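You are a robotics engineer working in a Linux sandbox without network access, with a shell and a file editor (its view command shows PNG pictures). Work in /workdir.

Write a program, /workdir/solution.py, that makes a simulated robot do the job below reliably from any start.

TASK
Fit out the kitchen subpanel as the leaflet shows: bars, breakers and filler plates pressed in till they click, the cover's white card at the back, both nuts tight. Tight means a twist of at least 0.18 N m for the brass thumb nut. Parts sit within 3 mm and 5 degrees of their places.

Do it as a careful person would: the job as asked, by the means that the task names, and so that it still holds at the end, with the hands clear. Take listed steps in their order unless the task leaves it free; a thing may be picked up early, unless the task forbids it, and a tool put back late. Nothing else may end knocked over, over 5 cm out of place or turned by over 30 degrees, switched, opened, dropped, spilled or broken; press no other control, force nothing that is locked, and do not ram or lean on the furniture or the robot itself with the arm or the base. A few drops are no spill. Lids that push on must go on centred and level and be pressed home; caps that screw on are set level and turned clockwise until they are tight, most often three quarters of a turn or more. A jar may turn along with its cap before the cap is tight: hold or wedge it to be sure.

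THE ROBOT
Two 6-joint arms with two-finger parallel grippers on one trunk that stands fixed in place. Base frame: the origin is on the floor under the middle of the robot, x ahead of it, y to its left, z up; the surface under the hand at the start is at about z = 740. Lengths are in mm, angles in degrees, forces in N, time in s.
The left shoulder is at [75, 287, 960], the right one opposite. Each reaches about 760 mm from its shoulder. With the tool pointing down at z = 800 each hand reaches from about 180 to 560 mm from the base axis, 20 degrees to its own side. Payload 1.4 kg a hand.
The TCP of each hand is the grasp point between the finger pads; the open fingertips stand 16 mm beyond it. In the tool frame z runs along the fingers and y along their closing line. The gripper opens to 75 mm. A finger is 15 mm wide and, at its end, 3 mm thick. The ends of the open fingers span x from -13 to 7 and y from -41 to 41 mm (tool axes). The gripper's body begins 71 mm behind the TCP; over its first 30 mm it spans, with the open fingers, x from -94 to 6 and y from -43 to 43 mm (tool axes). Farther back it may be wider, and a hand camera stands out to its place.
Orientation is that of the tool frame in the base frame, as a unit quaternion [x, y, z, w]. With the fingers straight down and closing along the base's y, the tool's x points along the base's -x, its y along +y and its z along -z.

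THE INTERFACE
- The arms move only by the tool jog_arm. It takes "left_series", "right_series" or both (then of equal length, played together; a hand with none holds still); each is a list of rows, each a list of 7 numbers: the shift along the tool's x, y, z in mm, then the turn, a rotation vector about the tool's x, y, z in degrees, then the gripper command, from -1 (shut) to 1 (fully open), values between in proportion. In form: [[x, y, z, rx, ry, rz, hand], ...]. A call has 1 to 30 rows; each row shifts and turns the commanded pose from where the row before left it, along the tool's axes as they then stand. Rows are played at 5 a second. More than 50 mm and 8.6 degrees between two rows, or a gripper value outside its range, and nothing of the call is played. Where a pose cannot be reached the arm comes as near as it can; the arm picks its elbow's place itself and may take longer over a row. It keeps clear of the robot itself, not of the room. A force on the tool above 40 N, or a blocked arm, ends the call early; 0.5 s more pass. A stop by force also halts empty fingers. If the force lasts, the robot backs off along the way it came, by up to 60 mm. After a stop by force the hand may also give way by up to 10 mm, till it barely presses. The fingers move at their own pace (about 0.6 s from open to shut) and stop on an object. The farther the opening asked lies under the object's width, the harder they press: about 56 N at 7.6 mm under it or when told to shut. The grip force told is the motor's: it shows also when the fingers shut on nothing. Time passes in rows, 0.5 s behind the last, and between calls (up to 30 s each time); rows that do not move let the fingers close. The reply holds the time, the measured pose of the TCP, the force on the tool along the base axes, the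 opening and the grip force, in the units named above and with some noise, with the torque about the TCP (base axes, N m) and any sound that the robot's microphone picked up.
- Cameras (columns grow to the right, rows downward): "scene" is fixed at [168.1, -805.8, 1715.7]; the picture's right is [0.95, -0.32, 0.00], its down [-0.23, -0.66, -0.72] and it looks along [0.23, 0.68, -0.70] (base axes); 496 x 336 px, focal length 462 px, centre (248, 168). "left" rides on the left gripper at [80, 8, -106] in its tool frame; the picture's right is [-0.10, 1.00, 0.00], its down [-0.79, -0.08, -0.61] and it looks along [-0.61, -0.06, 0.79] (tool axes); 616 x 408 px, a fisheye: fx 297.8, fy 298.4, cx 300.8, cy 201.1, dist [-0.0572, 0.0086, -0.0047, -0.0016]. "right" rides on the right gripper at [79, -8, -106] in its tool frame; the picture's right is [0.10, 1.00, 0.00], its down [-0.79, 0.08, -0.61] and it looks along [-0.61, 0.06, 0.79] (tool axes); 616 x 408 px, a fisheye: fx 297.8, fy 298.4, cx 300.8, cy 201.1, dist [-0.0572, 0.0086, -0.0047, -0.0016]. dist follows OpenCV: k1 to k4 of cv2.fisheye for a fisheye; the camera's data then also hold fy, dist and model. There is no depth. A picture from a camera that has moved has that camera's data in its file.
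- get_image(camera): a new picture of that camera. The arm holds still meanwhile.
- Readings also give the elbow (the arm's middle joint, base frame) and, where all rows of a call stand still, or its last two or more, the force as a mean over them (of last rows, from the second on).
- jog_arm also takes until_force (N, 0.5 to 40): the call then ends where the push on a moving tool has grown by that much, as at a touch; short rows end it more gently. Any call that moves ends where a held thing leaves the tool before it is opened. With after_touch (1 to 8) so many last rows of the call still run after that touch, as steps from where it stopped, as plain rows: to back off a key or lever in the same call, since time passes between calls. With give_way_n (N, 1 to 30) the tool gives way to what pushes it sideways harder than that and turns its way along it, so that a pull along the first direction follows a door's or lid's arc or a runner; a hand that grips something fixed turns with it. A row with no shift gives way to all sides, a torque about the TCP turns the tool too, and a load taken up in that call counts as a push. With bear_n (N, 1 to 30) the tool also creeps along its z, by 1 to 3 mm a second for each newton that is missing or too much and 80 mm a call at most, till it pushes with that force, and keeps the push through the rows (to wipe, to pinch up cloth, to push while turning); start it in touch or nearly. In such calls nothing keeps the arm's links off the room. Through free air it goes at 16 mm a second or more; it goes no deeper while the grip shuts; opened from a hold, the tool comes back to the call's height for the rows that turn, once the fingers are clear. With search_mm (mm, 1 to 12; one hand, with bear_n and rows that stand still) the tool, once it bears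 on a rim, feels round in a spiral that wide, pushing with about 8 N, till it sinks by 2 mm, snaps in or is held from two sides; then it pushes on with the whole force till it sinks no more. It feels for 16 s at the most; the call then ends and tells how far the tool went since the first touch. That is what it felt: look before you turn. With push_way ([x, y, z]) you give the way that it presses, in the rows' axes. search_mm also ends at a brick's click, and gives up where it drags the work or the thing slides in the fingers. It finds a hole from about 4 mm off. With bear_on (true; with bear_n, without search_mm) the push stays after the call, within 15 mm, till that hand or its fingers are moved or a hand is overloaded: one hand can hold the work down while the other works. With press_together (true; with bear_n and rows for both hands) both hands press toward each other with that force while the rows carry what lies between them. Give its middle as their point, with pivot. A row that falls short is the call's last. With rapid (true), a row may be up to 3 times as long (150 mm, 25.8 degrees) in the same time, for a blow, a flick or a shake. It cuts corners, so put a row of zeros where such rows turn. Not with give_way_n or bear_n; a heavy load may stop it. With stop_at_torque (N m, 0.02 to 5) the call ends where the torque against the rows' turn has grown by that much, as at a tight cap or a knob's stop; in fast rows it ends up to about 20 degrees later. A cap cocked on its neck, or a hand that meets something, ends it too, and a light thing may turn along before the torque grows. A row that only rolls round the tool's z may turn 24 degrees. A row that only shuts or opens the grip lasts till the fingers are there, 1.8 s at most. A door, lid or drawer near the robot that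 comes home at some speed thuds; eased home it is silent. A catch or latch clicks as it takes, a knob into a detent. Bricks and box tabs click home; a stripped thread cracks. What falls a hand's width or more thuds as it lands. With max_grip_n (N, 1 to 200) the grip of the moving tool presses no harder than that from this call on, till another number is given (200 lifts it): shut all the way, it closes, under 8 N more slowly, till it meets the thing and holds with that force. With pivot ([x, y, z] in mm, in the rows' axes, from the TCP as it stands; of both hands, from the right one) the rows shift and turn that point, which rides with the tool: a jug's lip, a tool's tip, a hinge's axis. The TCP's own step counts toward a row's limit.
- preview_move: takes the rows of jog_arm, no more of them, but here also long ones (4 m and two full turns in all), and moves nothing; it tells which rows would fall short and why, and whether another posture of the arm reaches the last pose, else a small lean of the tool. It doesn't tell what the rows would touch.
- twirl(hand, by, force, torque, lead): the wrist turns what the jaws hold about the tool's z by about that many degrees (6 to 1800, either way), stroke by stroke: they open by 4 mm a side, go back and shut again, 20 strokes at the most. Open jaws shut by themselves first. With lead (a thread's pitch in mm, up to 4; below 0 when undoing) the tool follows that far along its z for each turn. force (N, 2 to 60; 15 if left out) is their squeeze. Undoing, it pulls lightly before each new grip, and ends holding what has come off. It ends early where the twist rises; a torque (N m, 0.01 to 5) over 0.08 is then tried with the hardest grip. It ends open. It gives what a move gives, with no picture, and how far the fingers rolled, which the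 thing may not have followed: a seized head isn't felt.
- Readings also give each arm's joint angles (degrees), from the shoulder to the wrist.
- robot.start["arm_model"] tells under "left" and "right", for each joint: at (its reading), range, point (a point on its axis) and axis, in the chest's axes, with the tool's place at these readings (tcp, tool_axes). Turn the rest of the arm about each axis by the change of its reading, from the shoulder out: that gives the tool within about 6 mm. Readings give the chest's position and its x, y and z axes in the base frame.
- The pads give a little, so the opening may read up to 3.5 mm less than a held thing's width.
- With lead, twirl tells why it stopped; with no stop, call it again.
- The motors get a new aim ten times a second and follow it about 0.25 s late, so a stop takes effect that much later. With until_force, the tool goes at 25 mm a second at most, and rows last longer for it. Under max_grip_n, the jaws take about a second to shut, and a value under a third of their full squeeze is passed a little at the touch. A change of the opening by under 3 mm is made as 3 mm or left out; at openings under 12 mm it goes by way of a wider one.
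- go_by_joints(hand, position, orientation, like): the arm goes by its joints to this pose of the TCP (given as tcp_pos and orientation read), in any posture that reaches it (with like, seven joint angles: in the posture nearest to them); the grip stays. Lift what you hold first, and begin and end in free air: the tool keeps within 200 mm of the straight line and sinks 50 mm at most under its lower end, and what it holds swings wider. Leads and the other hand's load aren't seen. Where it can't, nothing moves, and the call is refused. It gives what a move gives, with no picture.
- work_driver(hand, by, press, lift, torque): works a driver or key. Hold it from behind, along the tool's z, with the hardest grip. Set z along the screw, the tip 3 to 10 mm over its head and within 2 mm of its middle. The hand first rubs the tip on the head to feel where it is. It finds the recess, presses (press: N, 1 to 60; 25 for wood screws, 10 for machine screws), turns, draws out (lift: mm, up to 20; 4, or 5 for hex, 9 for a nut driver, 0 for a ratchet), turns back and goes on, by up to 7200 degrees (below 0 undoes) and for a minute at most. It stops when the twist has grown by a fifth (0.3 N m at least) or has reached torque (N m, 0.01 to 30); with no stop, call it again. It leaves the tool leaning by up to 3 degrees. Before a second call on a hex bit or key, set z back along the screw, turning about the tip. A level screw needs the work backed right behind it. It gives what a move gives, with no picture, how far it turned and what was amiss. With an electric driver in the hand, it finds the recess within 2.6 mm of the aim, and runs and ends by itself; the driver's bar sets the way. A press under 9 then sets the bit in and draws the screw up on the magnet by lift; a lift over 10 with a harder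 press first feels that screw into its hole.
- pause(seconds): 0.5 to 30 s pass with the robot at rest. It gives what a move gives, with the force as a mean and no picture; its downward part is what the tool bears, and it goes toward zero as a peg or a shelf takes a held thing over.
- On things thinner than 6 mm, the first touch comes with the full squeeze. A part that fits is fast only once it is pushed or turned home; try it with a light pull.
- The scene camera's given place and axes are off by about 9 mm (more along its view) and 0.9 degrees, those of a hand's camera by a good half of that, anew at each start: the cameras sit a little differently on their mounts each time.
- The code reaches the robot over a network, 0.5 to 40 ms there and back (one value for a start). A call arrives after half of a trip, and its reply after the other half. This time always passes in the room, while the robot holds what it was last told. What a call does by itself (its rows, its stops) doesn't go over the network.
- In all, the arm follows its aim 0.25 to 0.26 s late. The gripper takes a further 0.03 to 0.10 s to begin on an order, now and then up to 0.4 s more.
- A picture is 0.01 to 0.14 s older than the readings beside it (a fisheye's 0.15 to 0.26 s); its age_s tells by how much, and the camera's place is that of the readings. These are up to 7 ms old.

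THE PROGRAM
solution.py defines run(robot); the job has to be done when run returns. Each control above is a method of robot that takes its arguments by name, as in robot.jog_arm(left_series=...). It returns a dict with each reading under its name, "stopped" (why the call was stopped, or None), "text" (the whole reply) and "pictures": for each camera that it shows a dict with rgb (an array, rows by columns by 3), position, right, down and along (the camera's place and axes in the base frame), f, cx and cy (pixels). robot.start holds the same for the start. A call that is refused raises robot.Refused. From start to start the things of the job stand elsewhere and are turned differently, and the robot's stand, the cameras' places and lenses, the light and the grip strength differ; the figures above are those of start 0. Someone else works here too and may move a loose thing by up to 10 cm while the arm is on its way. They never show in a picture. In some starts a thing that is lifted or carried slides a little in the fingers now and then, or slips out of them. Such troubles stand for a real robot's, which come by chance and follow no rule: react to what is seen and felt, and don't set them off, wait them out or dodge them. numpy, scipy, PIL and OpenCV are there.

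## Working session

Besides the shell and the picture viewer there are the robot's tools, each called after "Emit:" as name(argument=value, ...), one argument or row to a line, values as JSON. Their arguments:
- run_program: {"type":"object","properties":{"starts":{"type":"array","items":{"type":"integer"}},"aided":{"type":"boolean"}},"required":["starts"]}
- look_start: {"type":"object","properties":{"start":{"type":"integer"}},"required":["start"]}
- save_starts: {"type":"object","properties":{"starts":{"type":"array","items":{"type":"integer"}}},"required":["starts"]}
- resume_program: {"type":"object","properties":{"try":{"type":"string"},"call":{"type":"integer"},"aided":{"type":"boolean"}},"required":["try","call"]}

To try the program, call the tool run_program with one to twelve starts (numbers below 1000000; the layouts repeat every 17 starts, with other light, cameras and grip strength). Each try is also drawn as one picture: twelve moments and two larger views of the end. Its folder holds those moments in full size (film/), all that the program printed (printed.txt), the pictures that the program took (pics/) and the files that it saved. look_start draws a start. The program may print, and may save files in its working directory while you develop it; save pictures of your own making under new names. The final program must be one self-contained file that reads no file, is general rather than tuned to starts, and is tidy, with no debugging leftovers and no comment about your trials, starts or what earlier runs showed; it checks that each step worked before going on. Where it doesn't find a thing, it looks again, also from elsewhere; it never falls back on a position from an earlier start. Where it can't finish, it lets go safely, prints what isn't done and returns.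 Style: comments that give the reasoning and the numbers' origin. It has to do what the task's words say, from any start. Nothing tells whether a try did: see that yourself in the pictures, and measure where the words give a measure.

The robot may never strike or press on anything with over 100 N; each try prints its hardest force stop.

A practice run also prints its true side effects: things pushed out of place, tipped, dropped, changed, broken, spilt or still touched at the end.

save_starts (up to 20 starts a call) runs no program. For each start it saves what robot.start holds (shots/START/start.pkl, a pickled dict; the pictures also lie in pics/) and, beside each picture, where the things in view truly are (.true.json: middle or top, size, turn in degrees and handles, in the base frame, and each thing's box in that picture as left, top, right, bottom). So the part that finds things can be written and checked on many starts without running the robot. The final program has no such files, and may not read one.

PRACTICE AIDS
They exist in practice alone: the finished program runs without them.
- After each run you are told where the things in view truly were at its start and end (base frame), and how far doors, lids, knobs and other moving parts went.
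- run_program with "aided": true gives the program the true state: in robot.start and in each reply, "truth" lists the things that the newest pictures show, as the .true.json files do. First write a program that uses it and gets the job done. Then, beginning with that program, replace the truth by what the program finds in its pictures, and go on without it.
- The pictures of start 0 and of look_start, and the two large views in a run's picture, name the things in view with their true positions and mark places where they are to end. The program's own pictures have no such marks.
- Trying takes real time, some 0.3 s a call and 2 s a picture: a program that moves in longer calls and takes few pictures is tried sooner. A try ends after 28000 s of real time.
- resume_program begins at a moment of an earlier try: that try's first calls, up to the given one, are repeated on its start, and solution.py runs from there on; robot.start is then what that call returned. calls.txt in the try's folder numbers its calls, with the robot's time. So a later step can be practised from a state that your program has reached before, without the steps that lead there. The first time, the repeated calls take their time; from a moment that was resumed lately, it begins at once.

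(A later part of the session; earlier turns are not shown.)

```bash
cd /workdir; ls; ls src tools v; wc -l src/*; cat v/d1.txt v/d2.txt | cut -c1-160 | head -150
```

```text
pics
runs
shots
solution.py
src
start0
tools
v
src:
10_geometry.py
20_shapes.py
30_models.py
40_vision.py
45_search.py
50_belief.py
60_arm.py
70_world.py

tools:
__pycache__
an.py
armfit.py
armfit2.py
ba.py
base.py
col0.py
col1.py
col2.py
crops.py
dev.py
dev0.py
eng.py
finger.py
fit0.py
kin0.py
leaf.py
mk.sh
mkx.sh
models.py
mont.py
rect.py
sol.py
sv.py
t1.py
t10.py
t11.py
t12.py
t13.py
t14.py
t15.py
t2.py
t3.py
t4.py
t5.py
t6.py
t7.py
t8.py
t9.py
x1.py
x2.py
x3.py
x4.py
x5.py
x6.py
x7.py

v:
a.png
b.png
c.png
cams.pkl
col.pkl
d.txt
d0.png
d1.png
d1.txt
d10.png
d11.png
d12.png
d13.png
d14.png
d15.png
d16.png
d2.png
d2.txt
d3.png
d4.png
d5.png
d6.png
d7.png
d8.png
d9.png
det0.pkl
det1.pkl
det10.pkl
det11.pkl
det12.pkl
det13.pkl
det14.pkl
det15.pkl
det16.pkl
det2.pkl
det3.pkl
det4.pkl
det5.pkl
det6.pkl
det7.pkl
det8.pkl
det9.pkl
dim.json
finger.pkl
poses.pkl
prof
  136 src/10_geometry.py
   98 src/20_shapes.py
  112 src/30_models.py
  221 src/40_vision.py
  170 src/45_search.py
  109 src/50_belief.py
  172 src/60_arm.py
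  172 src/70_world.py
 1190 total
== layout 0
enclosure      74/2719 74/2754 74/2740|74 # [-9.2  5.1  0.5] yaw -95/-96 tilt 0/0 t8
cover          76/2086/100/0 # [-12.5   3.9   0.4] yaw 90/90 tilt 0/0 t10
leaflet        92/857/100/0 #  t13
red breaker    66/1369/100/1 61/1325/95/2 73/853/87/0 64/907/86/0 # [-7.6  3.4  0.6] yaw -91/-91 tilt 0/0 t15
red breaker    67/1225/100/3 76/1166/99/3 # [-7.1  3.4  0.4] yaw 87/87 tilt 0/0 t17
blue breaker   66/1253/100/1 61/1217/96/2 # [-7.7  3.3  0.6] yaw -91/-91 tilt 0/0 t19
blue breaker   70/1108/100/3 68/1054/94/3 # [-7.6  2.2  0.6] yaw -92/-91 tilt 0/0 t21
green breaker  71/1188/100/3 66/1107/93/3 # [-6.5  3.5  0.4] yaw -92/-91 tilt 0/0 t23
yellow breaker 67/1238/99/3 64/1152/93/3 # [-7.3  2.7  0.5] yaw -92/-91 tilt 0/0 t25
black breaker  63/1300/100/5 53/1292/89/5 38/1122/88/135 36/1344/87/27 # [-7.9  2.8  0.4] yaw -6/-7 tilt 0/0 t28
carrier        67/1745/99/0 35/1684/99/0 33/1612/96/0 27/1668/95/0 # [-8.1  3.7  0.6] yaw -1/-91 tilt 0/0 t31
neutral bar    74/604/100/3 51/496/89/117 56/526/89/51 # [-8.   2.8  0.9] yaw 89/-91 tilt 3/0 t34
ground bar     74/604/100/3 74/623/94/26 # [-6.3  2.3 -0.9] yaw -91/-91 tilt 0/0 t36
filler         71/449/100/8 66/496/97/166 62/498/95/101 55/481/93/79 # [-5.   2.7 -0.4] yaw 90/-91 tilt 9/0 t38
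filler         71/449/100/5 72/490/96/173 60/526/92/75 56/474/91/67 62/517/91/94 # [-5.4  2.  -0.2] yaw 88/-91 tilt 8/0 t41
nut            71/210/100/12 62/217/98/115 62/188/96/66 62/190/94/34 60/216/93/155 # [-9.1  3.   0.2] yaw -20/-91 tilt 0/0 t43
nut            71/191/100/2 62/162/97/43 66/173/97/176 63/161/97/48 60/166/91/88 # [-7.6  3.6 -0. ] yaw 1/-166 tilt 0/0 t45
== layout 1
enclosure      74/2530 74/2534 70/2526|74 # [ 5.  -0.4  0.5] yaw 3/3 tilt 0/0 t7
cover          81/2917/100/0 # [ 3.2 -1.2 -0. ] yaw -18/-18 tilt 0/0 t9
leaflet        92/815/100/0 #  t12
red breaker    72/1262/100/1 66/1221/96/0 # [ 4.5 -2.7  0.4] yaw -90/-90 tilt 0/0 t14
red breaker    74/968/100/0 67/984/99/0 # [ 4.6 -4.4  0.5] yaw -90/-90 tilt 0/0 t16
blue breaker   70/1174/100/2 65/1180/97/1 # [ 4.2 -3.2  0.6] yaw -90/-90 tilt 0/0 t18
blue breaker   74/910/99/1 68/931/98/2 # [ 4.4 -4.7  0.5] yaw -90/-90 tilt 0/0 t20
green breaker  69/1254/100/1 64/1200/95/1 # [ 4.8 -3.   0.4] yaw -90/-90 tilt 0/0 t22
yellow breaker 72/1079/100/1 68/1037/97/1 # [ 4.8 -3.7  0.5] yaw -90/-90 tilt 0/0 t24
black breaker  69/1316/99/2 62/1296/92/2 43/1149/87/116 # [ 4.  -3.3  0.5] yaw -90/-90 tilt 0/0 t26
carrier        70/2108/99/0 # [ 4.7 -3.2  0.6] yaw 0/-90 tilt 0/0 t26
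neutral bar    73/800/100/2 49/736/85/51 # [ 3.8 -3.  -0.7] yaw -90/-90 tilt 0/0 t29
ground bar     62/768/100/91 60/757/90/133 # [ 5.2 -3.4 -0.3] yaw 26/-154 tilt 89/86 t31
filler         70/461/99/13 70/444/95/171 65/510/95/160 54/520/94/98 49/546/92/129 # [ 5.1 -4.3 -0.6] yaw -88/-90 tilt 9/0 t33
filler         70/463/99/9 68/445/97/176 59/525/96/67 58/485/95/104 # [ 4.  -4.   0.2] yaw -90/-90 tilt 9/0 t35
nut            61/274/100/40 68/260/99/8 61/276/97/167 61/271/97/87 60/246/96/57 # [ 4.6 -3.2  0.1] yaw -164/-168 tilt 0/0 t38
nut            70/192/100/5 60/182/98/89 64/196/97/88 60/193/94/94 62/205/93/173 # [ 2.7 -1.8  0. ] yaw -109/57 tilt 0/0 t40
== layout 2
enclosure      67/2610 77/2640 68/2622|77 # [ 1.7 -6.   0.5] yaw -120/-120 tilt 0/0 t8
cover          81/2638/100/0 # [ 3.1 -6.6  0.2] yaw 75/75 tilt 0/0 t10
leaflet        89/784/100/0 #  t12
red breaker    75/1286/100/1 70/1230/95/1 # [ 0.4 -7.7  0.4] yaw -90/-89 tilt 0/0 t14
red breaker    75/1129/100/1 69/1113/97/1 # [-2.7 -7.5  0.7] yaw -90/-89 tilt 0/0 t16
blue breaker   82/1058/100/96 75/1054/99/96 # [-2.  -6.4  0. ] yaw -178/-179 tilt 100/100 t18
blue breaker   72/1027/100/3 67/1045/98/3 # [-3.7 -7.9  0.6] yaw -90/-89 tilt 0/0 t20
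green breaker  66/1223/100/4 61/1160/95/2 # [-0.5 -9.3  0.6] yaw -90/-89 tilt 0/0 t22
yellow breaker 68/1285/100/1 63/1247/97/1 # [-1.4 -9.6  0.6] yaw -90/-89 tilt 0/0 t24
black breaker  66/1317/100/2 58/1321/95/2 # [-1.1 -6.3  0.4] yaw -90/-89 tilt 0/0 t26
carrier        63/2231/100/0 30/2124/95/0 # [-2.3 -8.6  0.6] yaw 0/-89 tilt 0/0 t27
neutral bar    67/701/100/2 55/594/90/49 # [ -1.7 -11.   -0.6] yaw 90/-89 tilt 0/0 t29
ground bar     69/831/100/1 # [ -1.6 -11.1  -0.9] yaw -90/-89 tilt 0/0 t31
filler         77/474/100/12 56/484/93/107 49/499/93/71 70/427/93/176 # [-4.  -9.5  0.5] yaw 90/-89 tilt 0/0 t34
filler         48/603/100/50 62/439/99/11 67/431/99/23 45/595/98/153 54/521/97/105 # [ -2.4 -10.   -0.7] yaw -91/-89 tilt 8/0 t37
nut            65/260/100/3 56/285/99/68 52/254/98/163 54/308/97/120 55/312/97/118 # [ -2.9 -11.6   0.1] yaw -165/-89 tilt 0/0 t39
nut            69/208/100/8 61/176/97/30 61/230/97/95 63/220/95/80 # [  0.1 -10.6  -0. ] yaw 168/57 tilt 0/0 t42
== layout 3
enclosure      77/2571 77/2535 77/2569|77 # [ 5.9 -0.7  0.5] yaw -163/-163 tilt 0/0 t8
cover          73/2506/100/0 # [ 4.9 -0.2 -0.1] yaw 94/94 tilt 0/0 t10
leaflet        90/915/100/0 #  t12
red breaker    75/1094/100/85 67/1078/94/86 71/879/86/2 # [ 6.8 -3.8 -0.2] yaw 174/-54 tilt 90/90 t14
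red breaker    71/968/100/2 68/941/96/2 # [ 5.3 -5.4  0.6] yaw -90/-90 tilt 0/0 t16
blue breaker   30/1242/100/101 29/1187/99/101 68/1153/96/1 26/1274/96/121 62/1094/93/3 # [ 4.9 -4.5  0.6] yaw -90/-90 tilt 0/0 t18
blue breaker   71/1100/100/1 67/1065/96/2 # [ 4.5 -6.2  0.6] yaw -90/-90 tilt 0/0 t20
green breaker  70/1277/100/3 67/1191/91/3 # [ 6.5 -5.8  0.4] yaw -90/-90 tilt 0/0 t22
yellow breaker 67/1117/100/2 63/1029/88/2 # [ 5.9 -6.3  0.5] yaw -90/-90 tilt 0/0 t23
black breaker  69/1408/100/2 62/1311/91/2 # [ 4.8 -3.9  0.6] yaw -90/-90 tilt 0/0 t26
carrier        70/1965/100/0 # [ 3.9 -4.2  0.7] yaw -0/-90 tilt 0/0 t26
neutral bar    76/731/100/4 58/561/95/63 50/615/86/97 # [ 4.5 -4.9 -0.7] yaw 90/-90 tilt 0/0 t28
ground bar     65/587/100/94 # [ 6.2 -5.5 -0.1] yaw -62/-62 tilt 91/90 t30
filler         72/437/100/7 65/504/97/166 58/465/93/86 58/494/93/67 # [ 7.4 -5.6 -1.7] yaw 90/-90 tilt 8/0 t33
filler         66/445/100/12 61/499/97/169 56/492/95/63 57/502/94/103 # [ 6.7 -5.2 -0.7] yaw -90/-90 tilt 10/0 t35
nut            70/252/100/9 64/247/96/91 60/222/93/77 60/260/93/97 57/252/93/92 # [ 3.9 -5.4  0.1] yaw -164/58 tilt 0/0 t37
nut            62/217/100/56 55/191/92/109 55/209/91/131 # [ 4.8 -6.2 -0.9] yaw -86/-91 tilt 54/53 t39
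== layout 4
enclosure      73/2535 74/2526 74/2508|73 # [-17.5   0.8   0.6] yaw 8/8 tilt 0/0 t7
cover          74/2792/99/0 # [-17.4   0.9   0.1] yaw 11/11 tilt 0/0 t9
leaflet        91/797/100/0 #  t10
red breaker    71/942/100/96 67/934/99/94 # [-15.1  -1.1  -1.7] yaw 91/89 tilt 98/98 t12
red breaker    64/1090/100/2 60/1058/96/2 # [-16.3  -4.7   0.5] yaw -91/-91 tilt 0/0 t14
blue breaker   65/1213/100/1 59/1183/96/1 # [-17.6  -4.1   0.5] yaw -91/-91 tilt 0/0 t16
blue breaker   66/1096/100/1 62/1050/96/1 # [-17.7  -5.7   0.5] yaw -91/-91 tilt 1/0 t18
green breaker  64/1287/100/3 61/1196/92/3 # [-16.1  -4.8   0.3] yaw -91/-91 tilt 1/0 t20
yellow breaker 65/1057/100/4 62/968/88/4 # [-16.9  -5.8   0.5] yaw -91/-91 tilt 0/0 t22
black breaker  70/1244/100/102 63/1209/95/102 34/1452/89/65 33/1497/89/52 # [-18.3  -2.5   0. ] yaw -180/179 tilt 104/104 t24
carrier        63/1982/100/0 36/1794/98/0 35/1920/95/0 23/1989/95/0 # [-18.9  -2.9   0.7] yaw -1/-91 tilt 0/0 t26
neutral bar    74/739/100/3 59/643/94/65 51/626/88/168 # [-18.2  -2.9  -0.7] yaw 90/-91 tilt 0/0 t28
ground bar     56/427/100/100 # [-13.1  -5.5  -5.2] yaw 65/-115 tilt 85/78 t32
filler         71/480/100/19 67/529/96/158 56/501/96/114 54/506/93/64 51/580/91/136 # [-15.5  -6.1   0.5] yaw 90/-91 tilt 15/0 t35
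filler         71/394/100/7 72/433/98/168 60/429/96/106 59/374/94/69 # [-15.5  -4.8  -0.8] yaw 89/-91 tilt 8/0 t37
nut            69/248/100/11 58/247/98/104 64/239/97/89 62/246/95/173 58/241/93/99 # [-18.3  -5.4   0. ] yaw -110/-91 tilt 0/0 t39
nut            68/186/100/5 59/181/97/84 62/179/95/148 61/190/95/163 58/179/95/94 # [-17.3  -4.4   0. ] yaw -101/71 tilt 0/0 t41
== layout 5
enclosure      76/2653 75/2627 76/2610|77 # [-7.7 -0.   0.5] yaw -82/-82 tilt 0/0 t8
cover          81/2784/100/0 # [-5.8 -1.6  0.3] yaw -176/-176 tilt 0/0 t10
leaflet        86/682/100/0 #  t11
red breaker    74/1432/99/1 68/1374/94/1 # [-8.6 -4.3  0.4] yaw -90/-90 tilt 0/0 t13
red breaker    70/962/100/2 63/982/98/2 # [-10.4  -3.7   0.6] yaw -90/-90 tilt 0/0 t15
blue breaker   32/1087/100/95 31/1050/99/95 74/955/96/0 68/957/95/1 # [-9.9 -3.3  0.5] yaw -90/-90 tilt 0/0 t18
blue breaker   74/864/100/0 66/881/98/0 # [-10.8  -4.1   0.5] yaw -90/-90 tilt 0/0 t20
green breaker  67/1266/100/3 61/1212/94/1 # [-8.9 -4.1  0.6] yaw -90/-90 tilt 0/0 t21
yellow breaker 71/1194/100/1 65/1141/96/1 # [-9.5 -4.5  0.5] yaw -91/-90 tilt 0/0 t23
black breaker  69/1199/100/4 60/1205/91/4 # [-9.3 -3.2  0.4] yaw -91/-90 tilt 0/0 t26
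carrier        70/2218/100/0 # [-9.8 -4.2  0.6] yaw -0/-90 tilt 0/0 t26
neutral bar    69/650/100/6 53/647/96/53 47/587/90/107 44/563/86/95 # [-9.3 -5.2 -0.8] yaw 90/-90 tilt 0/0 t28
ground bar     65/807/100/92 56/654/87/120 # [-10.2  -5.6   1.6] yaw -63/-63 tilt 82/79 t31
filler         78/490/100/6 72/488/95/158 67/539/93/167 56/478/91/101 55/442/90/93 # [-10.5  -4.3   0.5] yaw -90/-90 tilt 0/0 t34
filler         47/254/100/83 46/266/98/164 41/250/97/18 48/227/96/96 # [219.9 174.    7.1] yaw -46/-90 tilt 81/0 t36
nut            71/282/100/8 63/280/98/75 64/258/96/46 60/291/95/97 62/248/94/54 # [-10.7  -5.2   0.2] yaw -50/-116 tilt 0/0 t38
nut            62/146/100/8 54/136/97/50 55/136/97/57 55/154/96/79 57/157/96/160 # [-8.2 -3.9  0. ] yaw 29/-45 tilt 0/0 t41
== layout 6
enclosure      59/2506 70/2593 73/2636|74 # [12.2  2.9  0.5] yaw -85/-85 tilt 0/0 t8
cover          76/2608/100/0 # [ 7.7  4.4 -0.1] yaw -78/-78 tilt 0/0 t10
leaflet        86/984/100/0 #  t12
red breaker    68/1449/99/1 63/1384/95/0 # [11.9  0.9  0.3] yaw -90/-90 tilt 0/0 t14
red breaker    68/992/100/4 62/1003/98/6 # [11.3  0.4  0.5] yaw -90/-90 tilt 0/0 t17
blue breaker   70/1046/100/0 65/1040/98/0 30/1265/95/103 # [11.1  0.9  0.5] yaw -90/-90 tilt 0/0 t19
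blue breaker   75/787/99/0 66/816/98/0 # [11.1 -0.2  0.4] yaw -90/-90 tilt 1/0 t22
green breaker  62/1288/100/2 58/1255/95/2 # [11.9  1.2  0.4] yaw -90/-90 tilt 0/0 t24
yellow breaker 70/1243/100/3 65/1190/96/2 # [11.7  0.4  0.4] yaw -90/-90 tilt 0/0 t26
black breaker  65/1142/99/0 58/1122/94/0 38/995/89/96 32/1245/88/109 40/1123/86/65 # [11.1  1.5  0.5] yaw -90/-90 tilt 0/0 t29
carrier        69/2166/100/0 # [11.4  1.5  0.5] yaw -0/-90 tilt 0/0 t29
neutral bar    64/741/100/3 49/638/96/48 # [10.8  0.7 -0.6] yaw -90/-90 tilt 0/0 t32
ground bar     82/945/100/94 # [11.   0.1  0.3] yaw 96/96 tilt 86/90 t34
filler         77/399/100/28 81/461/99/10 74/491/99/171 60/442/97/52 62/505/95/71 # [10.7  0.6  0.5] yaw 4/-176 tilt 0/0 t37
filler         79/472/100/10 77/423/99/16 72/475/95/170 72/526/95/162 57/407/93/83 # [10.6  0.6  0.5] yaw 90/-90 tilt 0/0 t40
nut            71/271/100/5 61/304/98/142 64/309/96/121 64/249/96/66 61/269/96/140 # [10.8  0.3  0.2] yaw 128/-23 tilt 0/0 t43
nut            61/151/100/104 54/129/91/90 52/160/89/50 # [12.5  0.8 -1.9] yaw -4/177 tilt 95/90 t45
== layout 7
enclosure      79/3049 63/2856 79/3006|79 # [-7.2  7.4  0.5] yaw 7/7 tilt 0/0 t8
cover          78/1867/100/0 # [-10.1   6.2   0.1] yaw -31/-32 tilt 0/0 t10
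leaflet        90/715/100/0 #  t12
red breaker    71/1180/99/86 65/1165/97/87 70/1000/93/2 65/963/88/2 # [-3.4  5.5  0.7] yaw 97/90 tilt 92/91 t14
red breaker    71/1228/100/4 66/1204/95/2 # [-0.9  4.   0.5] yaw -89/-90 tilt 0/0 t16
blue breaker   70/1294/100/2 65/1275/94/1 68/1006/89/2 # [-1.1  4.1  0.4] yaw -89/-90 tilt 0/0 t18
blue breaker   69/1203/100/3 64/1152/95/2 # [-0.5  3.5  0.6] yaw -90/-90 tilt 0/0 t20
green breaker  64/1083/100/4 59/1014/91/4 # [-0.8  5.3  0.5] yaw -90/-90 tilt 0/0 t22
yellow breaker 70/1141/100/4 65/1085/90/4 # [-1.   4.6  0.5] yaw -90/-90 tilt 0/0 t24
black breaker  76/1276/100/75 62/1309/93/75 31/1216/86/107 # [-2.9  5.5  0.1] yaw 161/161 tilt 72/71 t26
carrier        68/1766/100/0 33/1552/99/0 26/1692/95/0 33/1872/95/0 # [-2.6  5.8  0.6] yaw 0/-90 tilt 0/0 t30
neutral bar    75/468/100/9 56/451/87/55 # [-2.7  6.2 -0.9] yaw 90/-90 tilt 0/0 t32
ground bar     61/593/100/80 # [-2.6  6.3  0. ] yaw 65/-115 tilt 77/75 t34
filler         69/508/100/6 59/531/98/144 60/527/97/92 59/539/97/85 61/583/96/171 # [-0.   5.2 -1.8] yaw -79/100 tilt 8/0 t36
filler         71/485/100/8 68/551/96/173 67/558/95/35 61/586/94/93 60/592/94/86 # [ 0.1  4.9 -1.7] yaw -89/-90 tilt 6/0 t39
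nut            72/272/100/5 63/274/98/152 61/278/97/98 61/225/96/47 64/234/95/48 # [-2.2  5.2  0.1] yaw -64/-46 tilt 0/0 t41
nut            58/175/99/108 59/167/98/84 59/179/97/86 53/202/96/99 59/191/94/37 # [-1.3  8.8 -4.2] yaw -29/-16 tilt 102/90 t44
== layout 8
enclosure      77/2811 77/2757 76/2819|77 # [-7.7  0.2  0.5] yaw -49/-49 tilt 0/0 t8
cover          75/2651/100/0 # [-6.3  0.1  0.3] yaw -106/-106 tilt 0/0 t10
leaflet        91/777/100/0 #  t12
red breaker    69/1271/100/3 64/1225/96/2 # [-6.5 -2.   0.6] yaw -90/-90 tilt 0/0 t14
red breaker    70/944/99/3 66/836/90/2 # [-5.7 -1.2  0.5] yaw -90/-90 tilt 0/0 t15
```

```bash
cd /workdir; cat src/10_geometry.py src/20_shapes.py src/30_models.py
```

```text
import collections
import functools
import itertools

import cv2
import numpy as np
from scipy.spatial import ConvexHull
from scipy.spatial.transform import Rotation

# ---------------------------------------------------------------------------------------------
# Poses (4 x 4 matrices, mm and degrees; most helpers take stacks of them as well)
# ---------------------------------------------------------------------------------------------

X, Y, Z = 0, 1, 2
TABLE = 740.0  # height of the bench top in the base frame, from the robot's description


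def shift(x=0.0, y=0.0, z=0.0):
    x, y, z = np.broadcast_arrays(x, y, z)
    pose = np.tile(np.eye(4), x.shape + (1, 1))
    pose[..., 0, 3], pose[..., 1, 3], pose[..., 2, 3] = x, y, z
    return pose


def turn(axis, degrees):
    angle = np.radians(degrees)
    i, j = (axis + 1) % 3, (axis + 2) % 3
    pose = np.tile(np.eye(4), np.shape(angle) + (1, 1))
    pose[..., i, i] = pose[..., j, j] = np.cos(angle)
    pose[..., j, i] = np.sin(angle)
    pose[..., i, j] = -pose[..., j, i]
    return pose


def make_pose(rotation, position):
    pose = shift(*np.moveaxis(position, -1, 0))
    pose[..., :3, :3] = rotation
    return pose


def inverse(pose):
    result = pose.copy()
    result[..., :3, :3] = np.swapaxes(pose[..., :3, :3], -1, -2)
    result[..., :3, 3:] = -result[..., :3, :3] @ pose[..., :3, 3:]
    return result


def carry(pose, points):
    """Points of a frame (n x 3, or a single one) in the frame that the pose is given in."""
    points = np.asarray(points)
    if points.ndim == 1:
        return pose[..., :3, :3] @ points + pose[..., :3, 3]
    return points @ np.swapaxes(pose[..., :3, :3], -1, -2) + pose[..., None, :3, 3]


def nudge(step, about=(0.0, 0.0, 0.0)):
    """The motion made of a shift step[:3] and a turn step[3:] (radians) round a point."""
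    rotation = Rotation.from_rotvec(step[..., 3:].reshape(-1, 3)).as_matrix().reshape(*step.shape[:-1], 3, 3)
    return make_pose(rotation, step[..., :3] + about - rotation @ about)


def step_of(motion, about=(0.0, 0.0, 0.0)):
    """The inverse of nudge."""
    return np.r_[carry(motion, about) - about, Rotation.from_matrix(motion[:3, :3]).as_rotvec()]


def gap(a, b, about=(0.0, 0.0, 0.0)):
    """Distance (mm) and angle (degrees) between two poses, at a point of their frame."""
    step = step_of(inverse(a) @ b, about)
    return np.linalg.norm(step[:3]), np.degrees(np.linalg.norm(step[3:]))


def twist_map(pose, about):
    """6 x 6 matrix that takes a small step in a frame's own axes to the same step round a base point."""
    rotation = pose[:3, :3]
    return np.block([[rotation, np.cross(pose[:3, 3] - about, rotation.T).T], [np.zeros((3, 3)), rotation]])


def spread(mm, degrees):
    """Covariance of a step with these standard deviations (one number or one for each axis)."""
    return np.diag(np.r_[np.broadcast_to(mm, 3), np.radians(np.broadcast_to(degrees, 3))] ** 2)


def unit(vectors):
    return vectors / (np.linalg.norm(vectors, axis=-1, keepdims=True) + 1e-12)


def heading(vector):
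    return np.degrees(np.arctan2(vector[..., 1], vector[..., 0]))


DOWN = turn(Y, 180)  # the tool pointing straight down and closing along the base's y

# ---------------------------------------------------------------------------------------------
# The arms' geometry, as robot.start["arm_model"] gives it (its third joint never moves)
# ---------------------------------------------------------------------------------------------

SIDES = {"left": 1, "right": -1}
JOINT_AXES = (Z, Y, Y, Y, X, Z)
LINKS = shift(*np.array([[0, 0, 0], [20, 0, 0], [0, 0, 264], [245, 0, 60], [0, 0, -74], [0, 0, 0]], float).T)
FLANGE = shift(-44, 0, -166.3) @ DOWN
JOINT_LOW = np.array([-140, -88, -70, -178, -88, -118])  # the elbow is kept 6 degrees short of stretched
JOINT_HIGH = np.array([140, 118, 85, -2, 88, 118])


def arm_base(side):
    return shift(60, 300 * SIDES[side], 960)


def joint_frames(base, angles):
    frames = []
    for link, axis, angle in zip(LINKS, JOINT_AXES, np.moveaxis(angles, -1, 0)):
        base = base @ link @ turn(axis, angle)
        frames.append(base)
    return frames


def joint_angles(base, tool):
    """Inverse kinematics with the elbow up; a pose out of reach gets a stretched elbow."""
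    wrist = inverse(base) @ tool @ inverse(FLANGE)
    swing = heading(wrist[..., :3, 3])
    wrist = turn(Z, -swing) @ wrist
    pitch = np.arctan2(wrist[..., 0, 2], wrist[..., 2, 2])
    out, up = wrist[..., 0, 3] - 20 + 74 * np.sin(pitch), wrist[..., 2, 3] + 74 * np.cos(pitch)
    upper, fore, span = 264, np.hypot(245, 60), np.hypot(out, up)
    shoulder = np.arctan2(out, up) - np.arccos(np.clip((upper**2 + span**2 - fore**2) / (2 * upper * span), -1, 1))
    elbow = np.arctan2(245, -60) - np.arccos(np.clip((upper**2 + fore**2 - span**2) / (2 * upper * fore), -1, 1))
    lean, roll = -np.arcsin(np.clip(wrist[..., 1, 2], -1, 1)), np.arctan2(wrist[..., 1, 0], wrist[..., 1, 1])
    return np.stack([swing, *np.degrees([shoulder, elbow, pitch - shoulder - elbow, lean, roll])], -1)


def joint_room(angles):
    """Degrees left to the nearest joint limit."""
    return np.minimum(angles - JOINT_LOW, JOINT_HIGH - angles).min(-1)


# ---------------------------------------------------------------------------------------------
# Shapes: unions of convex solids, used for drawing expected edges and for clearance checks
# ---------------------------------------------------------------------------------------------

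ANY, WOOD, PLY, BLACK, GREY, WHITE, STEEL, COPPER, BRASS, RED, GREEN, BLUE, YELLOW = range(13)


def box(material, *spans):
    """A box from three spans; a single number a stands for -a to a."""
    spans = [(-span, span) if np.isscalar(span) else span for span in spans]
    return material, np.array(list(itertools.product(*spans)), float)


def rod(material, x, y, radius, heights, sides=8):
    angles = (np.arange(sides) + 0.5) * 2 * np.pi / sides
    radius = radius * 2 / (1 + np.cos(np.pi / sides))  # so that the polygon's mean radius is the circle's
    return material, np.array([(x + radius * np.cos(a), y + radius * np.sin(a), z) for z in heights for a in angles])


class Shape:
    """Solids' face planes, and points every few mm along those of their edges that lie on the outside."""

    def __init__(self, solids, pitch=2.0):
        self.corners = np.vstack([corners for _, corners in solids])
        self.materials = np.array([material for material, _ in solids])
        planes, samples, first, self.faces = [], [], 0, []
        for material, corners in solids:
            hull = ConvexHull(corners)
            self.faces += [(material, corners[three], plane[:3]) for three, plane in zip(hull.simplices, hull.equations)]
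            planes.append(np.unique(np.round(hull.equations, 5) + 0.0, axis=0))
            for face, corner in itertools.product(range(len(hull.simplices)), range(3)):
                other = hull.neighbors[face, corner]
                normals = hull.equations[[face, other], :3]
                if other > face and normals[0] @ normals[1] < 0.9999:
                    a, b = np.delete(hull.simplices[face], corner)
                    length = np.linalg.norm(corners[a] - corners[b])
                    count = max(1, int(length / (pitch if length < 80 else 2 * pitch)))
                    samples += [(first + a, first + b, (k + 0.5) / count, *normals.ravel()) for k in range(count)]
            first += len(corners)
        self.planes = np.vstack(planes).astype(np.float32)
        self.plane_solid = np.repeat(np.arange(len(solids)), [len(p) for p in planes])
        self.first_plane = np.searchsorted(self.plane_solid, np.arange(len(solids)))
        samples = np.array(samples)
        self.ends, self.along = samples[:, :2].astype(int), samples[:, 2:3]
        starts, ends = self.corners[self.ends.T]
        points = starts + self.along * (ends - starts)
        outside = self.distance(points) > -0.03
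        self.ends, self.along = self.ends[outside], self.along[outside]
        self.points, self.tangents = points[outside], unit(ends - starts)[outside]
        self.normals = samples[outside, 3:].reshape(-1, 2, 3)
        self.low, self.high = self.corners.min(0), self.corners.max(0)
        self.middle = (self.low + self.high) / 2
        self.radius = np.linalg.norm(self.corners - self.middle, axis=1).max()

    def distance(self, points):
        """Signed distance of points from the shape (on the short side near its edges)."""
        heights = self.planes[:, :3] @ points.T.astype(np.float32) + self.planes[:, 3:]
        return np.maximum.reduceat(heights, self.first_plane).min(0)

    def cast(self, origin, rays):
        """Depth, material and normal where rays from one origin first meet the shape."""
        slope = self.planes[:, :3] @ rays.T.astype(np.float32)
        slope[slope == 0] = 1e-9
        depth = -(self.planes @ np.append(origin, 1).astype(np.float32))[:, None] / slope
        entry = np.where(slope < 0, depth, np.float32(-1e9))
        near = np.maximum.reduceat(entry, self.first_plane)
        far = np.minimum.reduceat(np.where(slope > 0, depth, np.float32(1e9)), self.first_plane)
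        near[(near > far) | (near < 0)] = np.inf
        solid = near.argmin(0)
        face = np.where(self.plane_solid[:, None] == solid, entry, np.float32(-2e9)).argmax(0)
        return near.min(0), self.materials[solid], self.planes[face, :3]


class Body:
    """A shape at a pose."""

    def __init__(self, shape, pose):
        self.shape, self.pose = shape, pose


def cast(origin, rays, bodies):
    """Depth, index of the body, material and normal of the first hit of each ray."""
    depth, index = np.full(len(rays), 1e6), np.full(len(rays), -1)
    material, normal = np.full(len(rays), ANY), np.zeros((len(rays), 3))
    for number, body in enumerate(bodies):
        pose = body.pose
        middle = carry(pose, body.shape.middle) - origin
        tangent = middle @ middle - body.shape.radius**2
        near = np.arange(len(rays)) if tangent < 0 else np.flatnonzero(rays @ middle > np.sqrt(tangent))
        if len(near):
            hit, stuff, facing = body.shape.cast(carry(inverse(pose), origin), rays[near] @ pose[:3, :3])
            first = hit < depth[near]
            near = near[first]
            depth[near], index[near], material[near] = hit[first], number, stuff[first]
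            normal[near] = facing[first] @ pose[:3, :3].T
    return depth, index, material, normal


# The kit's parts, measured in hand-camera pictures. Each frame has z up from the foot; in the
# enclosure and the cover x runs from slot 1 to slot 10 and y points to the back (the bus side).

SLOT_PITCH = 19.0
STUD = np.array([112.0, 80.0])  # one stud stands here, the other opposite
RIM = 55.5  # height of the enclosure's wall
BOARD = 9.0  # thickness of the carrier's board


def enclosure_solids():
    solids = [box(GREY, 135, 105, (0, 2)), box(BLACK, 98.3, 39.5, (1, 8.5)), box(COPPER, 94.5, (16, 34.5), (3, 9.3))]
    for k in (-1, 1):
        solids += [
            box(GREY, 135, (103 * k, 105 * k), (0, RIM)),
            box(GREY, (133 * k, 135 * k), 105, (0, RIM)),
            box(ANY, 135.02, (104.9 * k, 105.02 * k), (0.02, RIM - 0.02)),  # outside, the walls mirror the bench
            box(ANY, (134.9 * k, 135.02 * k), 105.02, (0.02, RIM - 0.02)),
            box(GREY, (100 * k, 134 * k), (68.5 * k, 104 * k), (RIM - 3, RIM)),
            box(BLACK, 98.5, (39.7 * k, 43.3 * k), (1, 14.5)),
            rod(GREEN, 40 * k, -66, 1.8, (1, 9.7)),
            rod(WHITE, 56 * k, 66, 1.8, (1, 9.7)),
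            rod(STEEL, *(STUD * k), 3, (RIM - 1, 71)),
        ]
    stabs = (np.arange(10) - 4.5) * SLOT_PITCH
    return solids + [box(COPPER, (x - 0.8, x + 0.8), (18.4, 32), (4, 17.7)) for x in stabs]


def cover_solids():
    sheet = (0, 2.5)
    solids = [box(WHITE, 95.2, (34.2, 83), (1, 2.6)), box(YELLOW, (-10, 70), (-87, -53), (1, 2.6))]
    for k in (-1, 1):
        solids += [
            box(GREY, 139, (22 * k, 109 * k), sheet),
            box(GREY, (95.3 * k, 139 * k), 109, sheet),
            rod(BLACK, 120 * k, 0, 8.6, (1, 23), 16),
            rod(BLACK, 120 * k, 0, 10.6, (22, 26), 16),
            rod(ANY, *(STUD * k), 4, (-0.05, 2.55), 12),  # a hole, drawn as a patch of unknown colour
        ]
    return solids


def breaker_solids(colour, poles):
    half = poles * SLOT_PITCH / 2 - 0.7
    solids = [
        box(BLACK, half, 38, (0, 43.8)),
        box(colour, half + 0.05, 20.9, (43, 57.6)),
        box(colour, half - 3.2, (3.3, 10.7), (57, 67)),
    ]
    for x in (np.arange(poles) - (poles - 1) / 2) * SLOT_PITCH:
        solids += [rod(BRASS, x, -29.2, 3.7, (43, 44.8)), box(BRASS, (x - 3.8, x + 3.8), (-38.1, -37), (25, 36.6))]
    return solids


def bar_solids(colour, metal, hole):
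    return [
        box(colour, hole + 7, 8, (0, 7.4)),
        box(colour, hole - 8.3, 7.9, (1, 12.7)),
        box(metal, hole - 10, 6.1, (12, 22)),
        *[rod(ANY, k * hole, 0, 2.25, (-0.05, 7.45)) for k in (-1, 1)],
    ]


def filler_solids():
    return [box(WHITE, 8.8, 24.4, (7, 15)), box(WHITE, 8, 21, (0, 8))]


def nut_solids():
    return [rod(BRASS, 0, 0, 8.5, (0, 7), 16), rod(BRASS, 0, 0, 12.6, (6, 16), 24), rod(BLACK, 0, 0, 2.9, (-0.05, 16.05))]


CELLS = np.array([(-95, 88), (-95, 20), (-95, -35), (-95, -90), (15, 98), (15, 45), (15, -8)])  # the carrier's, for breakers


def carrier_solids():
    solids = [box(PLY, 155, 125, (0, BOARD))]
    for (x, y), half in zip(CELLS, [21.5] + 6 * [12]):
        solids += [box(PLY, (x - 25, x + 25), (rib - 1.5, rib + 1.5), (1, 17)) for rib in (y - half, y + half)]
    return solids


def leaflet_solids():
    """An A3 card that leans back from its foot."""
    return [(WHITE, carry(turn(Y, 27.5), box(WHITE, (0, 2), 210, (0, 297))[1]))]


# A finger's cross-sections in the tool frame (z, x from, x to, y from, y to; y from its pad),
# measured in side views of one hand by the other: a wedge whose back slopes away from the camera.
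FINGER = np.array([
    [15.3, -4.8, 6.0, 0, 2.75], [0.3, -18.2, 6.15, 0, 5.3], [-11.4, -28.5, 6.3, 0.7, 7.25],
    [-29.7, -44.9, 6.45, 1.9, 14.65], [-42.7, -56.5, 6.6, 2.7, 19.9], [-62, -92, 6.6, 4, 23], [-71, -94, 6.6, 4, 23],
])
FINGER_TIP = 16.0


def finger_solids(sign):
    rings = [[(x, sign * y, row[0]) for x in row[1:3] for y in row[3:]] for row in FINGER]
    return [(BLACK, np.array(a + b)) for a, b in zip(rings, rings[1:])]


FINGERS = {sign: Shape(finger_solids(sign), 3.0) for sign in (-1, 1)}
PALM = Shape([
    box(BLACK, (-94, 6), 43, (-101, -71)),
    rod(BLACK, -44, 0, 30, (-200, -100)),
    box(BLACK, (-15, 70), 14, (-122, -102)),  # the camera's stalk
    box(BLACK, (64, 100), 26, (-126, -90)),  # the camera
], 8.0)


def finger_poses(opening):
    return [(FINGERS[sign], shift(y=sign * opening / 2)) for sign in (-1, 1)]
```

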